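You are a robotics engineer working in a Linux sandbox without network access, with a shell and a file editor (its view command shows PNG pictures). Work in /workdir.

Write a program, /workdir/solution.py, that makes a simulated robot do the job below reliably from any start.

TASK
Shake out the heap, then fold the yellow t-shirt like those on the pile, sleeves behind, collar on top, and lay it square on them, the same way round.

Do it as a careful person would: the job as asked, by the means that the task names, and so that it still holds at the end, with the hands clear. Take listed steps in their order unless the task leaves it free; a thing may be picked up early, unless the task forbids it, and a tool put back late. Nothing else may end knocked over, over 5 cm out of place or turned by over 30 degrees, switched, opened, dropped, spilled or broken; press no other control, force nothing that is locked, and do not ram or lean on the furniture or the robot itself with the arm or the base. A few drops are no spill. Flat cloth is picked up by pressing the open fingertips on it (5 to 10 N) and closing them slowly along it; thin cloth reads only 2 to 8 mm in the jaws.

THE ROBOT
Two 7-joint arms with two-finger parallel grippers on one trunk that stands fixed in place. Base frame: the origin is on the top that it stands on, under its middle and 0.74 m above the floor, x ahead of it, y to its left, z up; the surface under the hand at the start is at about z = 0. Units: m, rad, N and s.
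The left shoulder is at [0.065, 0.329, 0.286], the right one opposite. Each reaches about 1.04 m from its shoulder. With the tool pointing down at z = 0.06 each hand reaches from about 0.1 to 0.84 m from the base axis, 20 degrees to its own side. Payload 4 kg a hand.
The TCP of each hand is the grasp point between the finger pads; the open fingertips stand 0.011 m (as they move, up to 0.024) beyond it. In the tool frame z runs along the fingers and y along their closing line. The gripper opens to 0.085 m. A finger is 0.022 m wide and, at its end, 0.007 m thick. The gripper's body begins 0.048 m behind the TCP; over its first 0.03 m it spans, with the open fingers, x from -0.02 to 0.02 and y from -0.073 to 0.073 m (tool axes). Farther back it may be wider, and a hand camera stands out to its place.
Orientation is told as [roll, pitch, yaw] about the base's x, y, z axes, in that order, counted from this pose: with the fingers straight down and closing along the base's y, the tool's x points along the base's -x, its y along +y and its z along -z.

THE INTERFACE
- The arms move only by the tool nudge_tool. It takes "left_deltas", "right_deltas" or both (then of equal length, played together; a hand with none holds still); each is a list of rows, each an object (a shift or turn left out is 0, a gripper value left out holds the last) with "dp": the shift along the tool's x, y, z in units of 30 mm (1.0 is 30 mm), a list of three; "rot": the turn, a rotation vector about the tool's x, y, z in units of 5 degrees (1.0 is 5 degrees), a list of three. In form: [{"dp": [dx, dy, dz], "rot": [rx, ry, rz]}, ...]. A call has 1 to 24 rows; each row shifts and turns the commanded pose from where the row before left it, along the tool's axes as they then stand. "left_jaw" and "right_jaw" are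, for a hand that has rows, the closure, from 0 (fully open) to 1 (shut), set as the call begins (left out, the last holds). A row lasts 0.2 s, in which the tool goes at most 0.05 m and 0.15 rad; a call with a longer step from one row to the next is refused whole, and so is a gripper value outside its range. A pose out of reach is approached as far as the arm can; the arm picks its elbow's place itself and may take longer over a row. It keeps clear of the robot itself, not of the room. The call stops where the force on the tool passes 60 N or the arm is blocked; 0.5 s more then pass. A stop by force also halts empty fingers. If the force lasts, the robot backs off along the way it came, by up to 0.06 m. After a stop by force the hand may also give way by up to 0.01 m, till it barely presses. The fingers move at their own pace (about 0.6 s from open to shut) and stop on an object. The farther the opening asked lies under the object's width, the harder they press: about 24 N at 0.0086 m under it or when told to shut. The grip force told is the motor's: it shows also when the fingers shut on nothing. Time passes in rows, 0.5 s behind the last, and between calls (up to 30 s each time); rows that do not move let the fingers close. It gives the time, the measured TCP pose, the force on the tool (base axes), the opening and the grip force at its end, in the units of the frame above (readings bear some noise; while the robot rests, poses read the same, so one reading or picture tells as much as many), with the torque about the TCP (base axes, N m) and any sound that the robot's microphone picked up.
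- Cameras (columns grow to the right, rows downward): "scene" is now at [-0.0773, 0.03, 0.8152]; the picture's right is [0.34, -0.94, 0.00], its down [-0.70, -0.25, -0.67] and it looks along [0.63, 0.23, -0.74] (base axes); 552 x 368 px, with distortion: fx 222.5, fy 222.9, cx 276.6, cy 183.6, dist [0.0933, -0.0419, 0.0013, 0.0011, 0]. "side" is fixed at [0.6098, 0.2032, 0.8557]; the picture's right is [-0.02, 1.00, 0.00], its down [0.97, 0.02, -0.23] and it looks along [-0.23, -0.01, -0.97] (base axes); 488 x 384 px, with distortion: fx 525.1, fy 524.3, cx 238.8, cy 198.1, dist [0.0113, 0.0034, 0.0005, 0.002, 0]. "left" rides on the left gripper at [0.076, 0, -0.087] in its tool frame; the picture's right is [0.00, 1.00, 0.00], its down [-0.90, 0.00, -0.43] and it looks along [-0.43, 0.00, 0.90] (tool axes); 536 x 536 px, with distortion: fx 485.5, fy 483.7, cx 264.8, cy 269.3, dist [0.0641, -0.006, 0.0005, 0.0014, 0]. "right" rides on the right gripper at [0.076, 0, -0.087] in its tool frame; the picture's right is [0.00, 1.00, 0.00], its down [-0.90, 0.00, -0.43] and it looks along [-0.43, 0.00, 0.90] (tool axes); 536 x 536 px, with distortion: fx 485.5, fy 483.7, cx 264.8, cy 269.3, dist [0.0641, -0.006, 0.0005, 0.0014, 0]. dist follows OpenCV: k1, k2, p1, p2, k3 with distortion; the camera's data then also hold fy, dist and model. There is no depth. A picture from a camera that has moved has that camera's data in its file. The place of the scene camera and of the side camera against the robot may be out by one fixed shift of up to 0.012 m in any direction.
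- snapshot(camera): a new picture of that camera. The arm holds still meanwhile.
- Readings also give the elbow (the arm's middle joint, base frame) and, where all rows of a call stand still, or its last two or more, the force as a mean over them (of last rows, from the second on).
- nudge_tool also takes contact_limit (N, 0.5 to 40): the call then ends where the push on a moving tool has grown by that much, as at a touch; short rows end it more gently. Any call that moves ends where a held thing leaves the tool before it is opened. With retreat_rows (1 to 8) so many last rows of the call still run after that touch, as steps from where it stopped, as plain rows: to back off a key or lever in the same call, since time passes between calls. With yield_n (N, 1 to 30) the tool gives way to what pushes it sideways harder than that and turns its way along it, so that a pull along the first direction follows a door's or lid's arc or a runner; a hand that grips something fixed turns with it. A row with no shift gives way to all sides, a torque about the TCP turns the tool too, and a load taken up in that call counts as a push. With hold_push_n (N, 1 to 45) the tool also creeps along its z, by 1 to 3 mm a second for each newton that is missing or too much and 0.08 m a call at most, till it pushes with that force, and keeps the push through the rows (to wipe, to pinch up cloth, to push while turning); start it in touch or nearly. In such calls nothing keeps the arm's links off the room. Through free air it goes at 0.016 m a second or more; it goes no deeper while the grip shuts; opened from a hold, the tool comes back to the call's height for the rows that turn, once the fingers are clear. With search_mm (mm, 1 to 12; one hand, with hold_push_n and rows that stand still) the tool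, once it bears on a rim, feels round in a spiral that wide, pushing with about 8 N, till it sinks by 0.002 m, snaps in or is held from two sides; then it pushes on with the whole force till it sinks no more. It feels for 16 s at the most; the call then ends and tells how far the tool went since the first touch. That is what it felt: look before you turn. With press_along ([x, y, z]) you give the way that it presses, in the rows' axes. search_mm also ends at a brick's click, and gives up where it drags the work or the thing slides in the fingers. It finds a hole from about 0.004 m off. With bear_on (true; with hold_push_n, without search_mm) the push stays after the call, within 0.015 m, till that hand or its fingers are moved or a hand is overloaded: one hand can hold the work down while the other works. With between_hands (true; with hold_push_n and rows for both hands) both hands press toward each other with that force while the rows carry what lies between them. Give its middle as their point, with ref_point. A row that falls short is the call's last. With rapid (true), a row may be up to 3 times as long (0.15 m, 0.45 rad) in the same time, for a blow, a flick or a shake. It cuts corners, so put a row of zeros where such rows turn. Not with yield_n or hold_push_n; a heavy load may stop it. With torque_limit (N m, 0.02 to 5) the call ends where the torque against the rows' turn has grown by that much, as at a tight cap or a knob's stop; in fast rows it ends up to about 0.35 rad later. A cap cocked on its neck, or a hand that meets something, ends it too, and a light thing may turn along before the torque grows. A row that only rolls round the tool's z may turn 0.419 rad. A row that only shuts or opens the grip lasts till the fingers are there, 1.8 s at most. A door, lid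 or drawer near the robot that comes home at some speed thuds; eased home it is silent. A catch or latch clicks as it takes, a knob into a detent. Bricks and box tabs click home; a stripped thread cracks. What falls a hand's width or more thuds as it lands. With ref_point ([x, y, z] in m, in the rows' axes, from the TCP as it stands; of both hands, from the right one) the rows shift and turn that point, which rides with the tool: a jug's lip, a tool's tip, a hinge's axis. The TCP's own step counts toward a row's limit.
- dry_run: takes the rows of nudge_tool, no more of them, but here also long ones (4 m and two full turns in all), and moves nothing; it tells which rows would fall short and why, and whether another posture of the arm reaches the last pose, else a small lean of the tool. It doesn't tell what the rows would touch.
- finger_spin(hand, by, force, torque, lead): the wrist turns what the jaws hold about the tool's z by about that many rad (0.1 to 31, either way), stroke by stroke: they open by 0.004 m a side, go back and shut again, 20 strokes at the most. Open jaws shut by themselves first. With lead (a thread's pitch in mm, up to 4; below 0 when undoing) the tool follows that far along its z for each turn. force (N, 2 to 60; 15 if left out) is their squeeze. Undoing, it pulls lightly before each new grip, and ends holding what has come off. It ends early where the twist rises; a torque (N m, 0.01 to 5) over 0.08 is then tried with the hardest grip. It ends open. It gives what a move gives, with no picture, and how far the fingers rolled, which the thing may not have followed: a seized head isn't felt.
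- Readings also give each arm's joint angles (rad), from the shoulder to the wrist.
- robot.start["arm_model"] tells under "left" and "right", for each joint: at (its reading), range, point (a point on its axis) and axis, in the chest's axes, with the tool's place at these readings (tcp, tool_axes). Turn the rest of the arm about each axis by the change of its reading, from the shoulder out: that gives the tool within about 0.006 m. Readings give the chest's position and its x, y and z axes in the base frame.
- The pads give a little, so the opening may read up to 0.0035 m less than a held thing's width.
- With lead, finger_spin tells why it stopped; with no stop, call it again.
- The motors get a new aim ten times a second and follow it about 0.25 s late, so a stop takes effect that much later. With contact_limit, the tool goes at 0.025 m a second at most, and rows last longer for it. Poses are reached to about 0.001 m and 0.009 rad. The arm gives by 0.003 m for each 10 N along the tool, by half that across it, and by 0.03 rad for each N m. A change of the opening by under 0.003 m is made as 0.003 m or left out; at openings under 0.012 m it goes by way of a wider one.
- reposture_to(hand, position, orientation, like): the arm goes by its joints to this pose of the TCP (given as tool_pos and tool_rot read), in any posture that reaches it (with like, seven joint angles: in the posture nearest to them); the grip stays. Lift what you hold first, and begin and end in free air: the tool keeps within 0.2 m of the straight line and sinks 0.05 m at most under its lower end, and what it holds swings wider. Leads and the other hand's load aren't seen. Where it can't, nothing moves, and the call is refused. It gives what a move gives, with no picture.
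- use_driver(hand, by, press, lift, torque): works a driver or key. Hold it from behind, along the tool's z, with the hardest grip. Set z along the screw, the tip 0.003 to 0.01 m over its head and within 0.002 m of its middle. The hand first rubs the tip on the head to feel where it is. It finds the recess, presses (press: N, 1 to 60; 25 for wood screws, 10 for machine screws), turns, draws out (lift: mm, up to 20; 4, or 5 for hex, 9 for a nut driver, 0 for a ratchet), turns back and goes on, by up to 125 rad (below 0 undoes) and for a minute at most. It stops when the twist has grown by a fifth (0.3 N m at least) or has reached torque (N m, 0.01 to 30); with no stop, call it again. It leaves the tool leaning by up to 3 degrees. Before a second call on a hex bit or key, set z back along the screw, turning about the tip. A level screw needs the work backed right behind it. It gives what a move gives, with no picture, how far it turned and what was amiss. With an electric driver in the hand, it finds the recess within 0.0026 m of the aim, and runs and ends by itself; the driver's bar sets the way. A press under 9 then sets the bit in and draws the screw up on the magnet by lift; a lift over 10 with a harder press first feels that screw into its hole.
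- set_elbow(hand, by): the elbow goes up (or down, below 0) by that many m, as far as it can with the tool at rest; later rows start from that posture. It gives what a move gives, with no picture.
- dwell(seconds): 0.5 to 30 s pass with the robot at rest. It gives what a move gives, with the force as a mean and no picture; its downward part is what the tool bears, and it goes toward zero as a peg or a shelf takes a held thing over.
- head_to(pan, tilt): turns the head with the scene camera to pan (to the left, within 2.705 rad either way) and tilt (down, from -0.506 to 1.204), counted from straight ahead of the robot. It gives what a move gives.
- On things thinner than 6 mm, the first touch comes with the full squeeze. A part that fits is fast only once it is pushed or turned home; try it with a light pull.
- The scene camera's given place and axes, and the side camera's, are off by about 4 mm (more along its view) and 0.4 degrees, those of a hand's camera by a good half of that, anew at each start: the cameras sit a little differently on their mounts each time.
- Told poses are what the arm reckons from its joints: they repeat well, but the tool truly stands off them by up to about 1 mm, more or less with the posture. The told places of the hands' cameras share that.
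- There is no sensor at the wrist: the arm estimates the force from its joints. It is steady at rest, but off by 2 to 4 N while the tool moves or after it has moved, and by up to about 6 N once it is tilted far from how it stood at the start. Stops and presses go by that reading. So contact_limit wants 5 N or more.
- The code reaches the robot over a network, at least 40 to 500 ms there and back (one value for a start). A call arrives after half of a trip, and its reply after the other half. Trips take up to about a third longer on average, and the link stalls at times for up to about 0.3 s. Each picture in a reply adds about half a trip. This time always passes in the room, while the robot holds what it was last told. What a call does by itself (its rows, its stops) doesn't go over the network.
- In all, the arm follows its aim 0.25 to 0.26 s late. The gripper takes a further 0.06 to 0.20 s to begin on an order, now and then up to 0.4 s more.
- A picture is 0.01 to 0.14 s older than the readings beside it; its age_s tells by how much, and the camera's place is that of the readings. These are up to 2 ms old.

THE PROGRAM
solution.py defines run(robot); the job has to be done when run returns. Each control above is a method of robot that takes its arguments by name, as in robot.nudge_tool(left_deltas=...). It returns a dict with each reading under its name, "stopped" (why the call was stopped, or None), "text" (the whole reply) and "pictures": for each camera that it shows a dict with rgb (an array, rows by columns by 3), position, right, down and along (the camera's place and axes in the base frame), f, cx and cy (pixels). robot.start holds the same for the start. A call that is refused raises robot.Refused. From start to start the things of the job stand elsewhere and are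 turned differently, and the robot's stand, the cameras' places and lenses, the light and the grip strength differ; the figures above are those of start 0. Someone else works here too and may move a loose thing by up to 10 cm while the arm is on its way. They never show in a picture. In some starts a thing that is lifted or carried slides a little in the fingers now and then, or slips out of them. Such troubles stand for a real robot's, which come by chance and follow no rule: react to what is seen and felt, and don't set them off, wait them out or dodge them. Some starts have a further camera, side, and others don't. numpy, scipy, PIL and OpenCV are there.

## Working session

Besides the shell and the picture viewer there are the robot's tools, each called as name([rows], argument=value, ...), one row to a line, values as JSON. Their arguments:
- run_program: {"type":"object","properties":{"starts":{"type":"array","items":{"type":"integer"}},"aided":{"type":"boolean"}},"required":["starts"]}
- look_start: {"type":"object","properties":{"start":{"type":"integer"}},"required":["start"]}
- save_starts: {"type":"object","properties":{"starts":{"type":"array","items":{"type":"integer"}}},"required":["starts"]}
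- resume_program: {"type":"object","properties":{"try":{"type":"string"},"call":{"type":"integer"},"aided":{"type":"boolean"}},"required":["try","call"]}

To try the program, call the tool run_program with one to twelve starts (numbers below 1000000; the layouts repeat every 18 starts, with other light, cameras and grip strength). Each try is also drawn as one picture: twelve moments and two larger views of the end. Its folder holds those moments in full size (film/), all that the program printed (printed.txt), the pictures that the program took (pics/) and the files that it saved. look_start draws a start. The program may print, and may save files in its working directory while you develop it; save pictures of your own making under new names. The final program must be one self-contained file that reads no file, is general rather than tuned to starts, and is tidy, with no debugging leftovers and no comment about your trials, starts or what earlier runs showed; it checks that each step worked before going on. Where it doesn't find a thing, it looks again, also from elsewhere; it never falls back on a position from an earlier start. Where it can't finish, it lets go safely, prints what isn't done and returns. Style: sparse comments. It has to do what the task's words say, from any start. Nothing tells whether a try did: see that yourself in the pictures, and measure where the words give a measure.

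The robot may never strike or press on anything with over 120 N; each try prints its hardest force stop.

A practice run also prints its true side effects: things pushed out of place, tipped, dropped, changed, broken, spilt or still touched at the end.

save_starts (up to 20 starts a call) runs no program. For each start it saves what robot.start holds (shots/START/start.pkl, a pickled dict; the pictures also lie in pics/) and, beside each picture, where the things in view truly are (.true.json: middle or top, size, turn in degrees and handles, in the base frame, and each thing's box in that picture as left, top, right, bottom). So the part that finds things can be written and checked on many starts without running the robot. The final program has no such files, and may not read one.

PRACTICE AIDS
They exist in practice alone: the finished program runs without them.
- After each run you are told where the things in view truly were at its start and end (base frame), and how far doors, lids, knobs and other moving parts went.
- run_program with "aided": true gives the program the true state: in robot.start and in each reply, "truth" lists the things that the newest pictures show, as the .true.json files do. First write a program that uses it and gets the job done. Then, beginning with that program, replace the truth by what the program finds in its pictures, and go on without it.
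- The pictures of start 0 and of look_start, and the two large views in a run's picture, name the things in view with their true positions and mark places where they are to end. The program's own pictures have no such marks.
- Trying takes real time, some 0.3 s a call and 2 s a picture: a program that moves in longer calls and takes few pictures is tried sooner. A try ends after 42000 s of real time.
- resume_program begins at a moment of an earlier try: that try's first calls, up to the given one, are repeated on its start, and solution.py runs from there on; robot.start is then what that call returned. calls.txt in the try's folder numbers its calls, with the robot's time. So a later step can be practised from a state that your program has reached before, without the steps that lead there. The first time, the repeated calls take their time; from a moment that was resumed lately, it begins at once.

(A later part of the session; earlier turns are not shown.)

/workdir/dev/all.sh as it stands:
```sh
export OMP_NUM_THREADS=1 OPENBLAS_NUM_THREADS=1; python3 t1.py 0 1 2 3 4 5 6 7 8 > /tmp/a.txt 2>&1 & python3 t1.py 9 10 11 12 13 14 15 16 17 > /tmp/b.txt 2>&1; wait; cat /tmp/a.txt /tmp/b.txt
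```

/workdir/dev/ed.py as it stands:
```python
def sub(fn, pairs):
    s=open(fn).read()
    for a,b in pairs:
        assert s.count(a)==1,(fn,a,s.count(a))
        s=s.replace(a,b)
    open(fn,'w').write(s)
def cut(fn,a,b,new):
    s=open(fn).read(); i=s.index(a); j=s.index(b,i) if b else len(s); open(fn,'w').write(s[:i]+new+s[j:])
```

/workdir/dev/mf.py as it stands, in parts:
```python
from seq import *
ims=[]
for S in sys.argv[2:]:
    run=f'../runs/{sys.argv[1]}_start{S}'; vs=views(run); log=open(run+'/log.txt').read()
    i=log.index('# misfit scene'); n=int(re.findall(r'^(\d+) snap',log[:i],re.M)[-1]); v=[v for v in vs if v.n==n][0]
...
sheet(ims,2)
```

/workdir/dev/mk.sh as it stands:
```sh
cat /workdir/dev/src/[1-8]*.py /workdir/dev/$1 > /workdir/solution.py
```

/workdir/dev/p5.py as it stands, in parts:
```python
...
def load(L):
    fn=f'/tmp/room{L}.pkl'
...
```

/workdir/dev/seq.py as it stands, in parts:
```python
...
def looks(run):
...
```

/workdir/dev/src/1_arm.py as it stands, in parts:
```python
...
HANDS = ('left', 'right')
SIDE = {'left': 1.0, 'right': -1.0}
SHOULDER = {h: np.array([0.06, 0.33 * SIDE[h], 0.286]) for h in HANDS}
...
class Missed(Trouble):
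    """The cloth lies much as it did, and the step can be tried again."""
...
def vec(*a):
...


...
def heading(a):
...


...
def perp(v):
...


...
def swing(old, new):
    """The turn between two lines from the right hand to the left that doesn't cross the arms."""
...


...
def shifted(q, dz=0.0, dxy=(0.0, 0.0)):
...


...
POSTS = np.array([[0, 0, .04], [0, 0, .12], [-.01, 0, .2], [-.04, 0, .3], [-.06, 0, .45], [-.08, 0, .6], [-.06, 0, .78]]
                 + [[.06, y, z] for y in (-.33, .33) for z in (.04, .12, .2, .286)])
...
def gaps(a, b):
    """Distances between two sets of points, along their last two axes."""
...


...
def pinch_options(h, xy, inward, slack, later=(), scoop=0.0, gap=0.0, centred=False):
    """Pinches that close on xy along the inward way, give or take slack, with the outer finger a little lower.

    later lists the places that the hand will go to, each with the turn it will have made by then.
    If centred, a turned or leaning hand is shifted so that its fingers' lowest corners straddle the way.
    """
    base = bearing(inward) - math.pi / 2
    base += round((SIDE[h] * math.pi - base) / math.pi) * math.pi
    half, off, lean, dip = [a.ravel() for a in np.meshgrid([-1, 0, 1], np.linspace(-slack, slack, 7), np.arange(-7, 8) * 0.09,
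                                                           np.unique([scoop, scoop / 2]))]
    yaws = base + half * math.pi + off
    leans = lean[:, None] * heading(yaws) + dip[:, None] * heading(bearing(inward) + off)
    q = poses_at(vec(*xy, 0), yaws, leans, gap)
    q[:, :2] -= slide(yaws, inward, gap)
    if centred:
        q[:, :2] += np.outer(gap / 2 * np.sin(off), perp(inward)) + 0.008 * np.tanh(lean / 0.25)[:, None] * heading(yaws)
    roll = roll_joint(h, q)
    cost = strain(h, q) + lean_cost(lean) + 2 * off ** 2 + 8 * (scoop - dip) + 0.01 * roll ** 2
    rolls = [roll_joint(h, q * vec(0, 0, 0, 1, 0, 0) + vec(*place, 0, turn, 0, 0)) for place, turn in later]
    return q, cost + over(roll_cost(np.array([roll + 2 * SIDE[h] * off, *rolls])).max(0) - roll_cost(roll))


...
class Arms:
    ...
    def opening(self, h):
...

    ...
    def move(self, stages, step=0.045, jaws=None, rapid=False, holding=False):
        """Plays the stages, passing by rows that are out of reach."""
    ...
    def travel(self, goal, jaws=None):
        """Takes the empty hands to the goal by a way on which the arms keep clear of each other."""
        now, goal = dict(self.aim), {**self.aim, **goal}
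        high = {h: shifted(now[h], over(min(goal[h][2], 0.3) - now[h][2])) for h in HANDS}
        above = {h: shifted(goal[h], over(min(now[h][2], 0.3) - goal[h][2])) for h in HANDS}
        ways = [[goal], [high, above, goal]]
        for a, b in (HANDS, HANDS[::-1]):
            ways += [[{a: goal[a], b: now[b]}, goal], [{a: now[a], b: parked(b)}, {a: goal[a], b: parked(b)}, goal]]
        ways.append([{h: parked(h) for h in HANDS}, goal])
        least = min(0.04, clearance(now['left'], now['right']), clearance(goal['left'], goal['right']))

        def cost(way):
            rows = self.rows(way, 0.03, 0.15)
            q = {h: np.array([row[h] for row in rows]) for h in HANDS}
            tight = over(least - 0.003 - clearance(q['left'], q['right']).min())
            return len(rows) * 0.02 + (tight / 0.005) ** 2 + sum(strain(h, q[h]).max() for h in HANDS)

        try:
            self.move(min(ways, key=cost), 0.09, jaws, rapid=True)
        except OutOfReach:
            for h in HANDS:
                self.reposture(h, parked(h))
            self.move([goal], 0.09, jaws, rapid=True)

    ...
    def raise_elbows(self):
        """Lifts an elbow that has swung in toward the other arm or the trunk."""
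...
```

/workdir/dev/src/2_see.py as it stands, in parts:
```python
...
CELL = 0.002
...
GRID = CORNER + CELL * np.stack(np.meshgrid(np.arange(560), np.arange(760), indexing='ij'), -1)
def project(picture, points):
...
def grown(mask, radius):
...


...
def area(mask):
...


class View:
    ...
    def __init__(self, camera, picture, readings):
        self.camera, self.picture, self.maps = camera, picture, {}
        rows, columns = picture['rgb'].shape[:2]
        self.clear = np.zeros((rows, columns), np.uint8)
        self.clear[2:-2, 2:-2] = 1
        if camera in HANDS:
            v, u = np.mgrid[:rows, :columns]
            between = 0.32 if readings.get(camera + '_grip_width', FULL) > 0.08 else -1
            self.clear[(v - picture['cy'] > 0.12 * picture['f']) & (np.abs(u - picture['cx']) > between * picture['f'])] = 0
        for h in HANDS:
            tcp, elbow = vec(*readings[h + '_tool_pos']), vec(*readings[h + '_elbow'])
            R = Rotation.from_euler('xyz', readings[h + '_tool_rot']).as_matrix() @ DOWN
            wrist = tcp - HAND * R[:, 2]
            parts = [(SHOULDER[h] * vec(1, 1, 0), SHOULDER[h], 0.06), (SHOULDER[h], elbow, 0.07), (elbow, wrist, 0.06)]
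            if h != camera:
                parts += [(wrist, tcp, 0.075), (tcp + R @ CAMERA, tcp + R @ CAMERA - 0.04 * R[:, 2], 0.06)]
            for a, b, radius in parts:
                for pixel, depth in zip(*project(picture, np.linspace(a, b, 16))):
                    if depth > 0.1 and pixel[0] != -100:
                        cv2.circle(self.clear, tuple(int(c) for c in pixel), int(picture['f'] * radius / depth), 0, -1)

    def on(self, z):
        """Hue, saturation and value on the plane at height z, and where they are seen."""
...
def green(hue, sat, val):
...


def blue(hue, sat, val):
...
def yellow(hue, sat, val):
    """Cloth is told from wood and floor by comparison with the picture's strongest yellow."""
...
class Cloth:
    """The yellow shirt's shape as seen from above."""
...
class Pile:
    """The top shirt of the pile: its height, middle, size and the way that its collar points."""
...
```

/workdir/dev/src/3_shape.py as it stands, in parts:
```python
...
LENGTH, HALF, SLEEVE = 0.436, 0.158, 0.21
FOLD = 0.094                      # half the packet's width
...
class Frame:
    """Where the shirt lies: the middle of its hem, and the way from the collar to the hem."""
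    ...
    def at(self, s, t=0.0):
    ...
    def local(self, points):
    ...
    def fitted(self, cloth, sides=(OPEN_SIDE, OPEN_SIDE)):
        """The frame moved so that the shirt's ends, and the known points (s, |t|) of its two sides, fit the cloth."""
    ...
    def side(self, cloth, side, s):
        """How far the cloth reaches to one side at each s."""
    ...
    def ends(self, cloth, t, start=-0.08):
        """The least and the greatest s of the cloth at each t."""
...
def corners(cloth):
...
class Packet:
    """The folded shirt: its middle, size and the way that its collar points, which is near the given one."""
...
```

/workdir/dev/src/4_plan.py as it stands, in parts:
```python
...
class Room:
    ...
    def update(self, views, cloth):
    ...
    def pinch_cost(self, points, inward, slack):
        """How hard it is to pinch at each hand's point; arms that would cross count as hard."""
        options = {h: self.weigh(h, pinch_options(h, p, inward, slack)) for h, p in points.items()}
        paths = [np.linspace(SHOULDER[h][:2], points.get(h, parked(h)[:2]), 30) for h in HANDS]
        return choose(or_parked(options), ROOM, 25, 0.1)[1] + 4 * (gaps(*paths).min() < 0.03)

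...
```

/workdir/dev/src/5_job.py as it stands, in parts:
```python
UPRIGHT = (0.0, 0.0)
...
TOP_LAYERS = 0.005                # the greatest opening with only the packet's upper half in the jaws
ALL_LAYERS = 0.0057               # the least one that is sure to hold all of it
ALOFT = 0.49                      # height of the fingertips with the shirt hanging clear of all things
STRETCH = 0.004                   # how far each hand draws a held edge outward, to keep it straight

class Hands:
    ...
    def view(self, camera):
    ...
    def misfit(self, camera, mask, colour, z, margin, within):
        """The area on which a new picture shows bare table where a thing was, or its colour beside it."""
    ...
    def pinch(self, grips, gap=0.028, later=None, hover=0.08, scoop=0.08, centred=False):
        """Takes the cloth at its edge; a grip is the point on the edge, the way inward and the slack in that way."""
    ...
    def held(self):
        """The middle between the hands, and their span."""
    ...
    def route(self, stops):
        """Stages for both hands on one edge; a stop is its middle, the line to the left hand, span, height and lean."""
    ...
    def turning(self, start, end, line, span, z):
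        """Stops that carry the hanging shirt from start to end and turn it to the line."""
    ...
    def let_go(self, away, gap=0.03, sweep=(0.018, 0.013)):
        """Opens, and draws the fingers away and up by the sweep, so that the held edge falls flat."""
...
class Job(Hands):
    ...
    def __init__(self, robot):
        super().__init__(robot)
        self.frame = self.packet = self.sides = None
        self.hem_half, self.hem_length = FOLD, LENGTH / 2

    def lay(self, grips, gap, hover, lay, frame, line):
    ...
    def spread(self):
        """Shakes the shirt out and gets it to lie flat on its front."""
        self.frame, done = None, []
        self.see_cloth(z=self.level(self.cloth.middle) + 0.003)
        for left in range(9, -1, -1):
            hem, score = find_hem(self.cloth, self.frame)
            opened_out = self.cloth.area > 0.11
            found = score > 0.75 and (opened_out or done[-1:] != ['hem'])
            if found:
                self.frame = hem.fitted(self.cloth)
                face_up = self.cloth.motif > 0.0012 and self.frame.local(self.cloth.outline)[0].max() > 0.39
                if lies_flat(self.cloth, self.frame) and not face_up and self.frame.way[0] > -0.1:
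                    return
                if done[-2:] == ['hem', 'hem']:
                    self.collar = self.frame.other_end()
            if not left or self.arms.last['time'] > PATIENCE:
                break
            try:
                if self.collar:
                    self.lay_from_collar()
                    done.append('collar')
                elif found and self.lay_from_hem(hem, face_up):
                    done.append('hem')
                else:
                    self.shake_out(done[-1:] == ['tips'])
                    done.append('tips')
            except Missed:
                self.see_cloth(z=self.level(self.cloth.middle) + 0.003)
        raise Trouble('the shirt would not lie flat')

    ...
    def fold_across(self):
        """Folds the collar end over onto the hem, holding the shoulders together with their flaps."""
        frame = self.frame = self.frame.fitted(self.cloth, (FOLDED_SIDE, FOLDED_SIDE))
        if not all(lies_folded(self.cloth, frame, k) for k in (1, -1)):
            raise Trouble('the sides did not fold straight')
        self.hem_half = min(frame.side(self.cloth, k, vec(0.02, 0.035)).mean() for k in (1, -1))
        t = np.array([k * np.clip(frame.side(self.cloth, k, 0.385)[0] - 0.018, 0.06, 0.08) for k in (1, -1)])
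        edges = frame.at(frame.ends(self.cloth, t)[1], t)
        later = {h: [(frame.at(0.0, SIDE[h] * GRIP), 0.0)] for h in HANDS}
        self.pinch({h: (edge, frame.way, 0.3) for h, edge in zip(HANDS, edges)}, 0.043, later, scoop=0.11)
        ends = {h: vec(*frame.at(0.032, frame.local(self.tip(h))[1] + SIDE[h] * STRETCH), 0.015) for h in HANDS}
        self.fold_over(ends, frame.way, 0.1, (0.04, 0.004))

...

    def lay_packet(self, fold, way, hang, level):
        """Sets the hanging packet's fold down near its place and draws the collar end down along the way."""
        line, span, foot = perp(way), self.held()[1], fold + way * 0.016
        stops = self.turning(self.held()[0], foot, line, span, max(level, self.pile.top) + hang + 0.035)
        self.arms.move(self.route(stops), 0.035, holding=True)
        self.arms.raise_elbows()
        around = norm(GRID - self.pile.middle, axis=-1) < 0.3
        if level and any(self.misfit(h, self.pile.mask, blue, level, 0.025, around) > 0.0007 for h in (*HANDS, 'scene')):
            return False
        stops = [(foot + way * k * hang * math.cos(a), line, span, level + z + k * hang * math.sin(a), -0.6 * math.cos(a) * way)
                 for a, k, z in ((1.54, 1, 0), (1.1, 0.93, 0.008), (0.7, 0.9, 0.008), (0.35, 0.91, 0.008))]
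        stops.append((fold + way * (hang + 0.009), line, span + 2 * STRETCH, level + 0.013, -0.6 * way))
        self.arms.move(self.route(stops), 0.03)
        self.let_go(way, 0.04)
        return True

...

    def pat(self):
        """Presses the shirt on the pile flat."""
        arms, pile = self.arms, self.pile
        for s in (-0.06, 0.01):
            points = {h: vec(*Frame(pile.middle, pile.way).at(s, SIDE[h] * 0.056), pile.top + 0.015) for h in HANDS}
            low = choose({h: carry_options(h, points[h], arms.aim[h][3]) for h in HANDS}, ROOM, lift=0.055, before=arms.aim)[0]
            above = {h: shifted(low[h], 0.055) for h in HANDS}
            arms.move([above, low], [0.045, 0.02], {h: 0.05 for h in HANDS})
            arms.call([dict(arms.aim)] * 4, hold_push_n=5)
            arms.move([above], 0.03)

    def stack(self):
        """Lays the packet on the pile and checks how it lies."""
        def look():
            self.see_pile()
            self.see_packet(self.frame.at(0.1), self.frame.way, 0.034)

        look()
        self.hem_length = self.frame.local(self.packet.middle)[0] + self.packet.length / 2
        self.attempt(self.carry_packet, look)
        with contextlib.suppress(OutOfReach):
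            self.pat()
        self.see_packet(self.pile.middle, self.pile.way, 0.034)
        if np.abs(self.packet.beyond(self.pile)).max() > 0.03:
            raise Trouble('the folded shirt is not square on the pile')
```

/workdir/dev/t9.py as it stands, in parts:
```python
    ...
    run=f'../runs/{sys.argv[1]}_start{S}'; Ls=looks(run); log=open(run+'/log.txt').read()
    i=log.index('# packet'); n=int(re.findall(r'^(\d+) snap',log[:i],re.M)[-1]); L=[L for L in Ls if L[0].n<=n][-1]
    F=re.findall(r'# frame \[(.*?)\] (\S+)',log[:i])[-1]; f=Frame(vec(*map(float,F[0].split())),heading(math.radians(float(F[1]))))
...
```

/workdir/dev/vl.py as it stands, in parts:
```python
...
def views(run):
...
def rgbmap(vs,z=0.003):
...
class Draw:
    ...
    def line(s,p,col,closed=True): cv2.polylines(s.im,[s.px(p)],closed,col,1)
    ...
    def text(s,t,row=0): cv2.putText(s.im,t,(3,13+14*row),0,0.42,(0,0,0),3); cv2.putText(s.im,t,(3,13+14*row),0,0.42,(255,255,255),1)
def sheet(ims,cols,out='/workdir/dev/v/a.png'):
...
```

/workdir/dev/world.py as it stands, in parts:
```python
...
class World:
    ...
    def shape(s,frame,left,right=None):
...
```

```bash
cd /workdir/runs; ls 015_start328 015_start328/film | head -40; ls 015_start328/pics | tail -20; tail -5 015_start328/printed.txt; for r in 015_start328 014_start306 $(ls | head -12); do echo $r; grep -E "^[0-9]+ \[" $r/log.txt 2>/dev/null| tail -1 | cut -c1-60; done; cat ../dev/ends.py ../dev/seq.py
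```

```text
015_start328:
calls.txt
film
film.png
log.txt
pics
printed.txt
solution.py

015_start328/film:
00_0s.png
01_15s.png
02_37s.png
03_61s.png
04_79s.png
05_101s.png
06_123s.png
07_150s.png
08_181s.png
09_217s.png
10_224s.png
11_248s.png
129_right.json
129_right.png
135_scene.json
135_scene.png
137_scene.json
137_scene.png
139_scene.json
139_scene.png
141_scene.json
141_scene.png
143_left.json
143_left.png
144_right.json
144_right.png
145_scene.json
145_scene.png
156_left.json
156_left.png
157_right.json
157_right.png
015_start328
130 [248.3|7134] nudge travel 8
014_start306
122 [275.4|6102] nudge travel 6
002_start0
003_start0
004_start10
004_start15
004_start6
005_start15
005_start33
005_start51
006_start105
006_start123
006_start141
006_start15
# python3 ends.py RUN starts: flat, strip, packet on table, final(s)
from seq import *
px=int(os.environ.get('PX',280)); rows=[]
for S in sys.argv[2:]:
    run=f'../runs/{sys.argv[1]}_start{S}'; Ls=looks(run); log=open(run+'/log.txt').read().split('\n')
    def at(pat):
        out=[]; n=0
        for l in log:
            m=re.match(r'(\d+) ',l)
            if m: n=int(m[1])
            if re.search(pat,l): out.append(n)
        return out
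    def look(n): return [L for L in Ls if L[0].n<=n][-1]
    P=np.array(lay.truth(int(S)%18)['folded blue t-shirt']['centre'][:2]); row=[]
    picks=[(at('^# fold_in')[:1],0.3,0.005),(at('fold_across/pinch')[:1],0.26,0.005),(at('^# packet')[:1],0.17,0.015),(at(r'^# packet.*beyond \[')[:1],0.17,0.062)]
    for n,half,z in picks:
        if not n: row.append(np.zeros((px,px,3),np.uint8)); continue
        L=look(n[0])
        for V in ([L[:1],L[1:]] if z>0.05 else [L]):
            d=Draw(rgbmap(V,z),P if z>0.05 else middle(L,0.005),half,(px+.5)*CELL/2/half); d.text(f'{S} #{L[0].n}'); row.append(d.im[:px,:px])
    rows.append(row+[row[0]*0]*(5-len(row)))
sheet(sum(rows,[]),5)
# python3 seq.py RUN starts... : one row of top views per start
from vl import *
def looks(run):
    vs=[v for v in views(run) if v.camera in HANDS and 'look' in v.tag]
    return [vs[i:i+2] for i in range(0,len(vs)-1,2)]
def middle(L,z):
    m=blob(vote(L,yellow,z)[0]>0.5); return GRID[m].mean(0) if m.any() else vec(0.4,0)
if __name__=='__main__':
    rows=[]; first=int(os.environ.get('FIRST',3)); px=int(os.environ.get('PX',200))
    for S in sys.argv[2:]:
        Ls=looks(f'../runs/{sys.argv[1]}_start{S}')[first:]; row=[]
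        for i,L in enumerate(Ls):
            c=middle(L,0.005); A=area(vote(L,yellow,0.005)[0]>0.5); half=0.3 if A>0.1 else 0.26 if A>0.065 else 0.18
            d=Draw(rgbmap(L[-1:] if i==len(Ls)-1 else L,0.06 if i==len(Ls)-1 else 0.005),c,half,(px+.5)*CELL/2/half); d.text(f'{S} #{L[0].n}'); row.append(d.im[:px,:px])
        rows.append(row)
    n=max(map(len,rows)); sheet([im for r in rows for im in r+[r[0]*0]*(n-len(r))],n)
```

```bash
cd /workdir/dev; head -30 hm.py; cat vl.py | head -60; cat > e.py <<'EOF'
from ed import *
sub('src/1_arm.py',[("0.008 * np.tanh(lean / 0.25)[:, None] * heading(yaws)","0.008 * np.interp(lean, [-0.4, -0.12, 0.12, 0.4], [-1, 0, 0, 1])[:, None] * heading(yaws)")])
sub('src/2_see.py',[("""        for h in HANDS:
            tcp, elbow""","""        parts = [(POSTS[0], POSTS[4], 0.075)]
        for h in HANDS:
            tcp, elbow"""),
("            parts = [(SHOULDER[h] * vec","            parts += [(SHOULDER[h] * vec"),
("""            for a, b, radius in parts:
                for pixel, depth in zip(*project(picture, np.linspace(a, b, 16))):
                    if depth > 0.1 and pixel[0] != -100:
                        cv2.circle(self.clear, tuple(int(c) for c in pixel), int(picture['f'] * radius / depth), 0, -1)
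""","""        for a, b, radius in parts:
            for pixel, depth in zip(*project(picture, np.linspace(a, b, 16))):
                if depth > 0.1 and pixel[0] != -100:
                    cv2.circle(self.clear, tuple(int(c) for c in pixel), int(picture['f'] * radius / depth), 0, -1)
""")])
sub('src/4_plan.py',[("[1] + 4 * (gaps(*paths).min() < 0.03)","[1] + 25 * (gaps(*paths).min() < 0.03)")])
sub('src/5_job.py',[
("""                self.frame = hem.fitted(self.cloth)
                face_up = self.cloth.motif > 0.0012 and self.frame.local(self.cloth.outline)[0].max() > 0.39
""","""                self.frame = hem.fitted(self.cloth)
                face_up = self.cloth.motif > 0.0012 and hem.local(self.cloth.outline)[0].max() > 0.39
"""),
("elif found and self.lay_from_hem","elif done and found and self.lay_from_hem"),
("frame.at(0.032, frame.local","frame.at(0.0245, frame.local"),
])
EOF
python3 e.py; sh mk.sh x4.py; python3 mf.py 015 325 329
```

```text
# stereo height map of the last look: python3 hm.py RUN starts...
from seq import *
def sweep(L,c,u,half,zs,res=0.001):
    n=int(2*half/res); a=half-(np.arange(n)+.5)*res
    XY=c+a[:,None,None]*u+a[None,:,None]*perp(u); sc=[]; cols=[]
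    G=[]
    for v in L:
        g=np.log(v.picture['rgb'].astype(np.float32).sum(2)+10); G.append(cv2.GaussianBlur(g,(0,0),0.8)-cv2.GaussianBlur(g,(0,0),5))
    for z in zs:
        P=[project(v.picture,np.dstack([XY,np.full((n,n),z)]))[0].astype(np.float32) for v in L]
        A,B=[cv2.remap(g,p,None,cv2.INTER_LINEAR) for g,p in zip(G,P)]; A=np.clip(A,-.04,.04); B=np.clip(B,-.04,.04)
        f=lambda x:cv2.GaussianBlur(x,(0,0),4)
        C=[cv2.remap(np.ascontiguousarray(v.picture['rgb']),p,None,cv2.INTER_LINEAR).astype(np.float32) for v,p in zip(L,P)]
        ch=[x/(x.sum(2,keepdims=True)+1) for x in C]
        sc.append(f(A*B)/np.sqrt(f(A*A)*f(B*B)+1e-12)-f(np.minimum(np.abs(ch[0]-ch[1]).sum(2),0.3))*2); cols.append(((C[0]+C[1])/2).astype(np.uint8))
    sc=np.array(sc); cost=1-sc; tot=0
    for ax in (1,2):
        for rev in (1,-1):
            X=np.moveaxis(cost,ax,0)[::rev].copy()
            for i in range(1,n):
                p=X[i-1]; m=p.min(0); q=np.minimum(p,m+4.0); q[1:]=np.minimum(q[1:],p[:-1]+0.5); q[:-1]=np.minimum(q[:-1],p[1:]+0.5); X[i]+=q-m
            tot=tot+np.moveaxis(X[::rev],0,ax)
    k=tot.argmin(0); return zs[k],np.take_along_axis(np.array(cols),k[None,...,None],0)[0],XY
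if __name__=='__main__':
    ims=[];hs=[]
    for S in sys.argv[2:]:
        S,_,k=S.partition(":")
        b=lay.truth(int(S)%18)['folded blue t-shirt']; c=np.array(b['centre'][:2]); u=heading(math.radians(b['yaw']+90))
        L=looks(f"../runs/{sys.argv[1]}_start{S}")[int(k or -1)]; Z,col,XY=sweep(L,c,u,0.16,np.arange(0.0,0.115,0.0015))
        hsv=cv2.split(cv2.cvtColor(col.astype(np.float32)/255,cv2.COLOR_RGB2HSV)); m=blob(opened(yellow(*hsv),0.004))
# load the views of a run with the readings from its log
import sys,glob,re,json,os
sys.path.insert(0,'/workdir/dev')
exec(''.join(open(f).read() for f in sorted(glob.glob('/workdir/dev/src/[1-7]*.py'))))
from ld import load
import lay
def views(run):
    pics=sorted(f for f in glob.glob(run+'/pics/*.png') if not os.path.basename(f).startswith('000_')); out=[]; rd={}; k=0; tag=''
    for line in open(run+'/log.txt'):
        m=re.match(r'\s+([lr]) (\[.*?\]) (\[.*?\])',line)
        if m:
            h={'l':'left','r':'right'}[m[1]]; q=np.r_[json.loads(m[2]),np.radians(json.loads(m[3]))]; R=axes(q)
            rd=dict(rd); rd[h+'_tool_pos']=q[:3]; rd[h+'_tool_rot']=Rotation.from_matrix(R@DOWN).as_euler('xyz'); rd[h+'_elbow']=posture(h,q,R)[0]
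        m=re.match(r'(\d+) snap (\w+)',line)
        if m and k<len(pics):
            v=View(m[2],load(pics[k]),rd); v.n=int(m[1]); v.file=pics[k]; v.tag=tag; out.append(v); k+=1
        m=re.match(r'\d+ \[.*?\] \w+ (\S*)',line)
        if m: tag=m[1]
    return out
def rgbmap(vs,z=0.003):
    acc=np.zeros(GRID.shape[:2]+(3,),np.float32); w=np.zeros(GRID.shape[:2],np.float32)
    for v in vs:
        H,S,V_,seen=v.on(z); k=seen*(1 if v.camera in HANDS else 0.01); acc+=cv2.cvtColor(np.dstack([H,S,V_]),cv2.COLOR_HSV2BGR)*k[...,None]; w+=k
    return (acc/np.maximum(w,1e-6)[...,None]*255).astype(np.uint8)
class Draw:
    def __init__(s,im,c,half,scale):
        s.c=np.array(c[:2]); s.half=half; s.k=scale/CELL; n=int(2*half*s.k)
        X,Y=np.meshgrid(s.c[0]+half-np.arange(n)/s.k,s.c[1]+half-np.arange(n)/s.k,indexing='ij')
        s.im=cv2.remap(im,((Y-CORNER[1])/CELL).astype(np.float32),((X-CORNER[0])/CELL).astype(np.float32),cv2.INTER_LINEAR)
    def px(s,p): p=np.array(p)[...,:2]; return np.int32(np.round((s.c+s.half-p)*s.k))[...,::-1].copy()
    def line(s,p,col,closed=True): cv2.polylines(s.im,[s.px(p)],closed,col,1)
    def dot(s,p,col,r=3): cv2.circle(s.im,tuple(int(a) for a in s.px(p)),r,col,-1)
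    def text(s,t,row=0): cv2.putText(s.im,t,(3,13+14*row),0,0.42,(0,0,0),3); cv2.putText(s.im,t,(3,13+14*row),0,0.42,(255,255,255),1)
def sheet(ims,cols,out='/workdir/dev/v/a.png'):
    ims=[d.im if isinstance(d,Draw) else d for d in ims]
    while len(ims)%cols: ims.append(ims[0]*0)
    cv2.imwrite(out,np.vstack([np.hstack(ims[i:i+cols]) for i in range(0,len(ims),cols)]))Traceback (most recent call last):
  File "/workdir/dev/mf.py", line 8, in <module>
    print(S,area(bad&P.mask),area(bad&~P.mask),[np.percentile(c[bad],[10,50,90]).round(2) for c in hsv])
                                                ~~~~~~~~~~~~~^^^^^^^^^^^^^^^^^^^
    return _quantile_unchecked(
        a, q, axis, out, overwrite_input, method, keepdims, weights)
    return _ureduce(a,
                    func=_quantile_ureduce_func,
    ...<5 lines>...
                    overwrite_input=overwrite_input,
                    method=method)
    r = func(a, **kwargs)
    result = _quantile(arr,
                       quantiles=q,
    ...<2 lines>...
                       out=out,
                       weights=wgt)
    slices_having_nans = np.isnan(arr[-1, ...])
                                  ~~~^^^^^^^^^
IndexError: index -1 is out of bounds for axis 0 with size 0
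```

```bash
cd /workdir/dev; cat > mf2.py <<'EOF'
from seq import *
for run in sorted(glob.glob('../runs/01[345]_start*')):
    vs=views(run); Ls=[L for L in looks(run) if 'see_pile' in L[0].tag]
    if not Ls: continue
    P=Pile(Ls[0]); out=[]
    for v in vs:
        if 'lay_packet' not in v.tag: continue
        *hsv,seen=v.on(P.top)
        rim=grown(P.mask,0.025)&grown(~P.mask,0.025); ok=seen&grown(P.mask,0.11)&~rim
        out.append('%s %.0f/%.0f (%.0f)'%(v.camera[0],area(ok&P.mask&green(*hsv))*1e4,area(ok&~P.mask&blue(*hsv))*1e4,area(seen&P.mask&blue(*hsv))*1e4))
    print(run[-12:],*out[-6:],sep='  ')
EOF
python3 mf2.py
```

```text
013_start270  l 0/0 (58)  r 0/0 (229)  s 0/0 (0)
013_start273  l 0/0 (202)  r 0/0 (108)  s 0/0 (0)
013_start274  l 0/0 (114)  r 0/0 (80)  s 0/0 (104)
013_start278  l 0/0 (117)  r 1/0 (103)  s 2/0 (153)
013_start282  l 0/0 (210)  r 0/0 (87)  s 0/0 (0)
013_start283  l 0/0 (159)  r 0/0 (214)  s 0/0 (136)
013_start284  l 0/0 (54)  r 1/0 (81)  s 0/0 (2)
013_start286  l 1/0 (124)  r 0/0 (86)  s 0/0 (0)
013_start287  l 0/0 (210)  r 0/0 (108)  s 0/0 (10)
013_start288  l 0/0 (117)  r 0/0 (239)  s 0/0 (5)
013_start300  l 0/0 (211)  r 0/0 (89)  s 0/0 (0)
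013_start302  l 0/0 (150)  r 0/0 (94)  s 0/0 (0)
014_start306  l 1/0 (120)  r 0/0 (207)  s 0/0 (0)
014_start307  l 0/0 (71)  r 0/0 (77)  s 0/0 (2)
014_start308  l 0/0 (256)  r 0/0 (77)  s 0/0 (333)
014_start309  l 0/0 (147)  r 0/0 (83)  s 0/0 (0)
014_start310  l 0/0 (89)  r 1/0 (170)  s 0/0 (75)
014_start312  l 0/0 (87)  r 0/0 (108)  s 0/0 (60)
014_start313  l 0/0 (119)  r 0/0 (76)  s 0/0 (0)
014_start314  l 0/0 (168)  r 0/0 (128)  s 0/0 (6)
014_start315  l 0/0 (212)  r 1/0 (66)  s 0/0 (4)
014_start320  l 0/0 (0)  r 0/0 (47)  s 1/0 (33)
014_start322  l 0/0 (209)  r 0/0 (107)  s 0/0 (0)
014_start323  l 0/0 (246)  r 0/0 (100)  s 0/0 (6)
015_start325  s 0/0 (1)  s 0/0 (12)  s 0/0 (7)  l 0/0 (119)  r 1/0 (182)  s 0/0 (7)
015_start327  s 0/0 (0)  s 0/0 (0)  s 0/0 (0)  l 1/0 (139)  r 0/0 (77)  s 0/0 (0)
015_start328  s 0/0 (49)  s 0/0 (45)  s 0/0 (50)  l 0/0 (51)  r 1/0 (62)  s 0/0 (48)
015_start329  s 2/7 (9)  s 2/6 (16)  s 2/6 (16)  l 1/0 (219)  r 0/0 (45)  s 2/4 (16)
015_start330  s 0/0 (29)  s 0/0 (8)  s 0/0 (4)  l 0/0 (133)  r 0/0 (109)  s 0/0 (4)
015_start332  s 0/0 (17)  s 0/0 (19)  s 0/0 (15)  l 0/0 (142)  r 0/0 (161)  s 0/0 (14)
015_start335  s 0/0 (73)  s 0/0 (65)  s 0/0 (59)  l 0/0 (167)  r 0/0 (136)  s 0/0 (59)
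015_start336  s 0/0 (1)  s 0/0 (4)  s 0/0 (4)  l 0/0 (191)  r 0/0 (50)  s 0/0 (4)
015_start337  s 0/0 (96)  s 0/0 (89)  s 0/0 (79)  l 0/0 (112)  r 1/0 (180)  s 0/0 (79)
015_start338  s 0/0 (0)  s 0/0 (0)  s 0/0 (0)  l 0/0 (103)  r 0/0 (118)  s 0/0 (0)
015_start339  s 1/0 (130)  s 1/0 (128)  s 1/0 (122)  l 0/0 (125)  r 0/0 (199)  s 1/0 (122)
```

```bash
cd /workdir/dev; cat > e.py <<'EOF'
from ed import *
cut('src/5_job.py','    def lay_packet(','    def pat(','''    def bring_packet(self, fold, way, span, hang):
        """Carries the hanging packet over the place for its fold."""
        stops = self.turning(self.held()[0], fold + way * FOOT, perp(way), span, self.pile.top + hang + 0.035)
        self.arms.move(self.route(stops), 0.035, holding=True)
        self.arms.raise_elbows()

    def lay_packet(self, fold, way, span, hang, level):
        """Sets the packet's fold down and draws the collar end down along the way."""
        stops = [(fold + way * (FOOT + k * hang * math.cos(a)), level + z + k * hang * math.sin(a), math.cos(a))
                 for a, k, z in ((1.54, 1, 0), (1.1, 0.93, 0.008), (0.7, 0.9, 0.008), (0.35, 0.91, 0.008))]
        stops.append((fold + way * (hang + 0.008), level + 0.013, 1))
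        self.arms.move(self.route([(middle, perp(way), span, z, -0.6 * k * way) for middle, z, k in stops]), 0.03)
        self.let_go(way, 0.04)

    def pinch_packet(self, misses):
        """Takes the packet at its collar end, deep enough to have the hem that lies hidden under it."""
        pile, packet, frame = self.pile, self.packet, self.packet.frame
        grips = {h: SIDE[h] * np.clip(self.hem_half[h] - 0.018 - 0.003 * misses, 0.058, 0.077) for h in HANDS}
        edges = frame.ends(self.cloth, [*grips.values()], -0.16)[0]
        inner = max(packet.length / 2 - self.hem_length, edges.max()) + 0.038 + 0.006 * misses
        gap = np.clip(inner - edges.min() + 0.003, 0.048, 0.074)
        outer = max(edges.min(), inner - gap + 0.003)
        turn = swing(frame.across, perp(pile.way))
        later = {h: [(Frame(pile.middle, pile.way).at(s, grips[h]), turn) for s in (-0.1, 0.1)] for h in HANDS}
        self.pinch({h: (frame.at(outer, grips[h]), -frame.way, 0.3) for h in HANDS}, gap, later, scoop=0.15, centred=True)
        if misses < 2 and min(self.arms.opening(h) for h in HANDS) < TOP_LAYERS:
            self.let_go(frame.way, 0.04)
            raise Missed('a hand has not got all the layers')

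    def carry_packet(self, misses):
        """Lifts the packet by all its layers and lays it on the pile; where a layer slips, it is put back."""
        arms, pile, packet, frame = self.arms, self.pile, self.packet, self.packet.frame
        self.pinch_packet(misses)
        pinched = {h: shifted(arms.aim[h], 0.006) for h in HANDS}
        least = {h: min(0.8 * arms.opening(h), ALL_LAYERS) for h in HANDS}
        middle, span = self.held()
        s, t = frame.local(middle)
        hang, fold = packet.length / 2 - s, frame.at(packet.length / 2, t)
        rise = self.route([(fold + frame.way * 0.92 * hang * math.cos(a), self.line, span, 0.92 * hang * math.sin(a), UPRIGHT)
                           for a in (0.35, 0.7, 1.1)])
        arms.move(rise, 0.035, holding=True)
        if misses < 2 and any(arms.opening(h) < least[h] for h in HANDS):
            arms.move(rise[-2::-1] + [pinched], 0.03)
            self.let_go(frame.way, 0.04)
            raise Missed('a layer slipped out of a hand')
        span += 2 * STRETCH
        place = Frame(pile.middle, pile.way).at(max(packet.length, pile.length) / 2 - 0.002, t)
        self.bring_packet(place, pile.way, span, hang)
        if misses < 3 and any(self.misfit(h, pile.mask, blue, pile.top, 0.025, grown(pile.mask, 0.11)) > 0.0007 for h in HANDS):
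            self.bring_packet(fold, frame.way, span, hang)
            self.lay_packet(fold, frame.way, span, hang, 0.0)
            raise Missed('the pile has been moved')
        self.lay_packet(place, pile.way, span, hang, pile.top)

''')
sub('src/5_job.py',[
("STRETCH = 0.004  ","FOOT = 0.013                      # how far short of its place the packet's fold is set down; it rolls the rest\nSTRETCH = 0.004  "),
("        self.hem_half, self.hem_length = FOLD, LENGTH / 2\n","        self.hem_half = self.hem_length = None\n"),
("self.hem_half = min(frame.side(self.cloth, k, vec(0.02, 0.035)).mean() for k in (1, -1))","self.hem_half = {h: frame.side(self.cloth, SIDE[h], vec(0.02, 0.035)).mean() for h in HANDS}"),
("""        self.hem_length = self.frame.local(self.packet.middle)[0] + self.packet.length / 2
""","""        s, t = self.frame.local(self.packet.middle)
        self.hem_length = s + self.packet.length / 2
        self.hem_half = {h: half - SIDE[h] * t for h, half in self.hem_half.items()}
"""),
])
EOF
python3 e.py; sh mk.sh x4.py; sed -n 30,50p hm.py; time python3 hm.py 015 327 328 330 332 335 336 337 338 339
```

```text
        hsv=cv2.split(cv2.cvtColor(col.astype(np.float32)/255,cv2.COLOR_RGB2HSV)); m=blob(opened(yellow(*hsv),0.004))
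        p=XY[m]-c; a,t=p@u,p@perp(u); zz=Z[m&~grown(~m,0.02)]-0.052
        print(S,'edges vs pile (mm, + sticks out): collar %.0f fold %.0f left %.0f right %.0f'%(a.max()*1e3-114.5,-a.min()*1e3-114.5,t.max()*1e3-94.5,-t.min()*1e3-94.5),'fill %.2f'%(m.sum()*1e-6/np.ptp(a)/np.ptp(t)),'thick p5/50/95',(np.percentile(zz,[5,50,95])*1e3).round())
        h=cv2.applyColorMap(np.uint8(np.clip((Z-0.05)/0.05,0,1)*255),cv2.COLORMAP_TURBO); h[~m]=0; im=col[...,::-1].copy()
        for x in (im,h): cv2.rectangle(x,(160-94,160-114),(160+94,160+114),(255,255,255),1)
        cv2.putText(im,S,(3,15),0,0.5,(0,0,0),2); ims+=[im,h] if os.environ.get('H') else [im]
    sheet(ims,4)
327 edges vs pile (mm, + sticks out): collar -2 fold 7 left 7 right 4 fill 0.89 thick p5/50/95 [-2. 14. 26.]
328 edges vs pile (mm, + sticks out): collar -3 fold 13 left 16 right 19 fill 0.79 thick p5/50/95 [-2. 40. 54.]
330 edges vs pile (mm, + sticks out): collar 2 fold -5 left 6 right 10 fill 0.70 thick p5/50/95 [-40.  36.  46.]
332 edges vs pile (mm, + sticks out): collar 5 fold 15 left 8 right 23 fill 0.86 thick p5/50/95 [-30.  24.  31.]
335 edges vs pile (mm, + sticks out): collar 21 fold -13 left 10 right 17 fill 0.70 thick p5/50/95 [-46.  23.  34.]
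336 edges vs pile (mm, + sticks out): collar 2 fold -8 left 8 right 18 fill 0.89 thick p5/50/95 [ 1. 36. 42.]
337 edges vs pile (mm, + sticks out): collar -1 fold 21 left 15 right 18 fill 0.65 thick p5/50/95 [-50.  34.  38.]
338 edges vs pile (mm, + sticks out): collar 2 fold 22 left 14 right 18 fill 0.84 thick p5/50/95 [ 1. 13. 19.]
339 edges vs pile (mm, + sticks out): collar 0 fold 16 left 11 right 17 fill 0.85 thick p5/50/95 [-43.  22.  32.]
real	0m26.958s
user	0m27.059s
sys	0m1.839s
```

```bash
cd /workdir/dev; H=1 python3 hm.py 015 327 328 330 332 335 336 337 338 >/dev/null
```

```text
(no output)
```

View /workdir/dev/v/a.png

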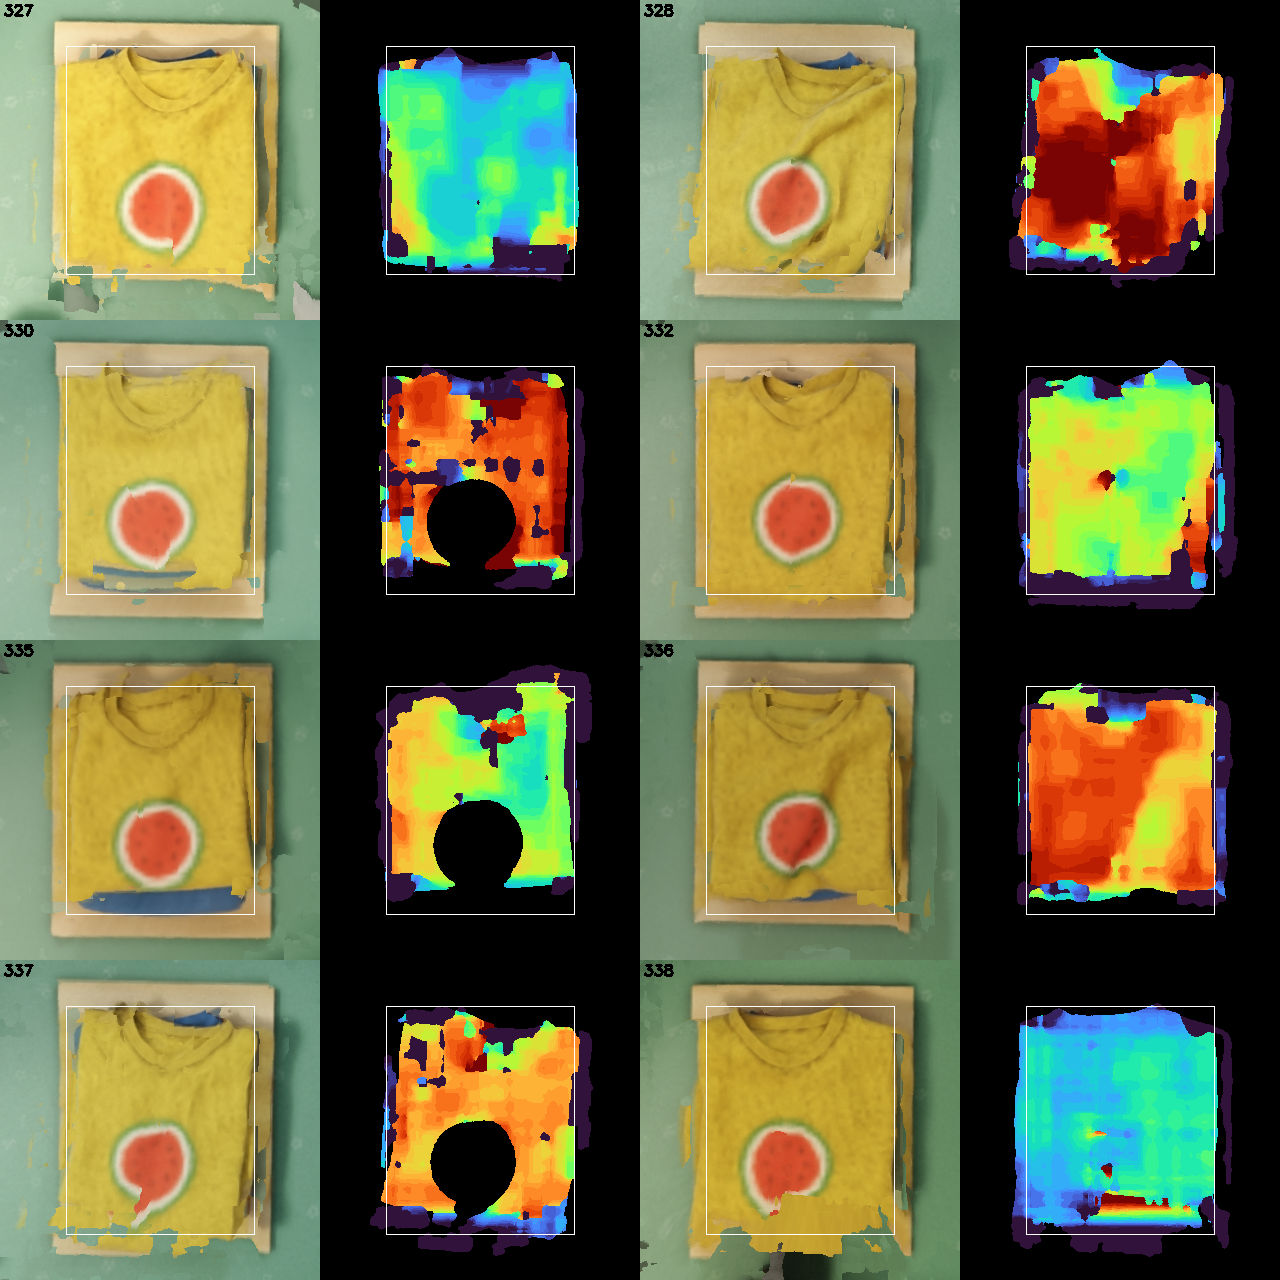

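```bash
cd /workdir/dev; sh all.sh
```

```text
0 layout 0 sim 173 s, cpu 9 s unwinds ['7', '0', '0', '1'] 
1 layout 1 sim 163 s, cpu 17 s unwinds ['4', '0', '0', '1'] 
32 [47.6|12] nudge spread/spread/lay_from_hem/lay/lay 24  WARN clearance 0.011
2 layout 2 sim 170 s, cpu 17 s unwinds ['7', '0', '0', '1'] 
115 [166.4|17] nudge stack/stack/see_packet/see_packet/see_cloth/see_cloth/look/travel 10  WARN clearance 0.001
3 layout 3 sim 189 s, cpu 10 s unwinds ['11', '0', '2', '1'] 
4 layout 4 sim 171 s, cpu 10 s unwinds ['7', '0', '1', '1'] 
5 layout 5 sim 187 s, cpu 9 s unwinds ['12', '0', '1', '1'] 
6 layout 6 sim 171 s, cpu 11 s unwinds ['6', '0', '1', '1'] 
7 layout 7 sim 179 s, cpu 13 s unwinds ['9', '0', '1', '1'] 
8 layout 8 sim 180 s, cpu 16 s unwinds ['9', '0', '1', '1'] 
85 [124.9|13] nudge fold/fold/attempt/attempt/logged/<lambda>/fold_across/pinch/pinch 5  WARN clearance 0.009
86 [126.4|13] nudge fold/fold/attempt/attempt/logged/<lambda>/fold_across/pinch/pinch 4  WARN clearance 0.008
9 layout 9 sim 165 s, cpu 18 s unwinds ['3', '0', '0', '1'] 
10 layout 10 sim 170 s, cpu 11 s unwinds ['5', '0', '2', '1'] 
11 layout 11 sim 176 s, cpu 11 s unwinds ['7', '0', '2', '1'] 
12 layout 12 sim 173 s, cpu 10 s unwinds ['7', '0', '2', '1'] 
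13 layout 13 sim 169 s, cpu 10 s unwinds ['7', '0', '0', '1'] 
14 layout 14 sim 180 s, cpu 15 s unwinds ['9', '0', '0', '1'] 
20 [30.7|5] nudge spread/spread/shake_out/lay_out/lay/lay 19  WARN clearance 0.001
15 layout 15 sim 169 s, cpu 11 s unwinds ['7', '0', '1', '1'] 
16 layout 16 sim 184 s, cpu 16 s unwinds ['9', '0', '2', '1'] 
21 [34.0|5] nudge spread/spread/shake_out/lay_out/lay/lay/let_go 8  WARN clearance 0.003
17 layout 17 sim 187 s, cpu 10 s unwinds ['10', '0', '2', '1'] 
86 [132.0|7] nudge fold/fold/attempt/attempt/logged/<lambda>/fold_across/pinch/pinch/travel 6  WARN clearance 0.011
90 [135.2|8] nudge fold/fold/attempt/attempt/logged/<lambda>/fold_across/pinch/pinch 5  WARN clearance 0.010
91 [136.7|8] nudge fold/fold/attempt/attempt/logged/<lambda>/fold_across/pinch/pinch 4  WARN clearance 0.010
```

```bash
cd /workdir/dev; cat > cr.py <<'EOF'
from seq import *
import pickle
def finals(pat):
    for run in sorted(glob.glob(pat)):
        Ls=looks(run); S=[L for L in Ls if 'see_packet' in L[0].tag]; PL=[L for L in Ls if 'see_pile' in L[0].tag]
        log=open(run+'/log.txt').read()
        if not PL or 'beyond [' not in log: continue
        i=log.index('beyond ['); n=int(re.findall(r'^(\d+) snap',log[:i],re.M)[-1]); L=[L for L in Ls if L[0].n<=n][-1]
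        yield run[8:11]+run[-4:].replace('t','_'),Pile([x for x in PL if x[0].n<n][-1]),L,S[0]
if __name__=='__main__':
    out=[]
    for name,P,L,T in finals('../runs/01[2345]_start*'):
        for v in L+T: v.maps={}
        out.append((name,P,L,T))
    pickle.dump([(n,P.__dict__,[v.__dict__ for v in L],[v.__dict__ for v in T]) for n,P,L,T in out],open('/tmp/fin.pkl','wb')); print([o[0] for o in out])
EOF
time python3 cr.py
cat > cr2.py <<'EOF'
from seq import *
import pickle
def mk(c,d): o=c.__new__(c); o.__dict__.update(d); return o
D=[(n,mk(Pile,P),[mk(View,v) for v in L],[mk(View,v) for v in T]) for n,P,L,T in pickle.load(open('/tmp/fin.pkl','rb'))]
def shade(view,z,inside):
    *hsv,seen=view.on(z); ok=(inside&seen&~grown(~yellow(*hsv),0.008)).astype(np.float32)
    g=np.log(hsv[2]+0.02)*ok
    fine,broad=(cv2.GaussianBlur(g,(0,0),s/CELL)/np.maximum(cv2.GaussianBlur(ok,(0,0),s/CELL),1e-3) for s in (0.003,0.02))
    return (fine-broad)*ok
ims=[]
for n,P,L,T in D:
    z=P.top+0.015
    try: C=Cloth(L,np.ones(GRID.shape[:2],bool),z)
    except Trouble: continue
    K=Packet(C,P.way); s,t=K.frame.local(GRID)
    inside=~grown(~C.mask,0.018)&(s>-K.length/2+0.065)
    sh=[shade(v,z,inside) for v in L]
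    sc=[area(np.abs(x)>0.05)*1e4 for x in sh]; rms=[np.sqrt((x[x!=0]**2).mean())*100 for x in sh]
    d=Draw(rgbmap(L[:1],z),K.middle,0.14,1.3); d.text(n); d.text('%.0f %.0f | %.1f %.1f'%(*sc,*rms),1); d.line(P.corners(0),(255,255,255))
    d.text('%.0f %.0f f%.2f'%(K.length*1e3,K.width*1e3,K.fill),11)
    ims.append((np.mean(rms),d))
ims.sort(key=lambda a:a[0]); sheet([d for _,d in ims],7)
EOF
python3 cr2.py
```

```text
['012_252', '012_253', '012_254', '012_255', '012_258', '012_259', '012_260', '012_261', '012_262', '012_263', '012_266', '013_270', '013_273', '013_274', '013_278', '013_282', '013_283', '013_284', '013_286', '013_287', '013_288', '013_300', '013_302', '014_306', '014_307', '014_308', '014_309', '014_310', '014_312', '014_313', '014_314', '014_315', '014_320', '014_322', '014_323', '015_327', '015_328', '015_330', '015_332', '015_335', '015_336', '015_337', '015_338', '015_339']
real	1m15.825s
user	1m7.163s
sys	0m11.070s
```

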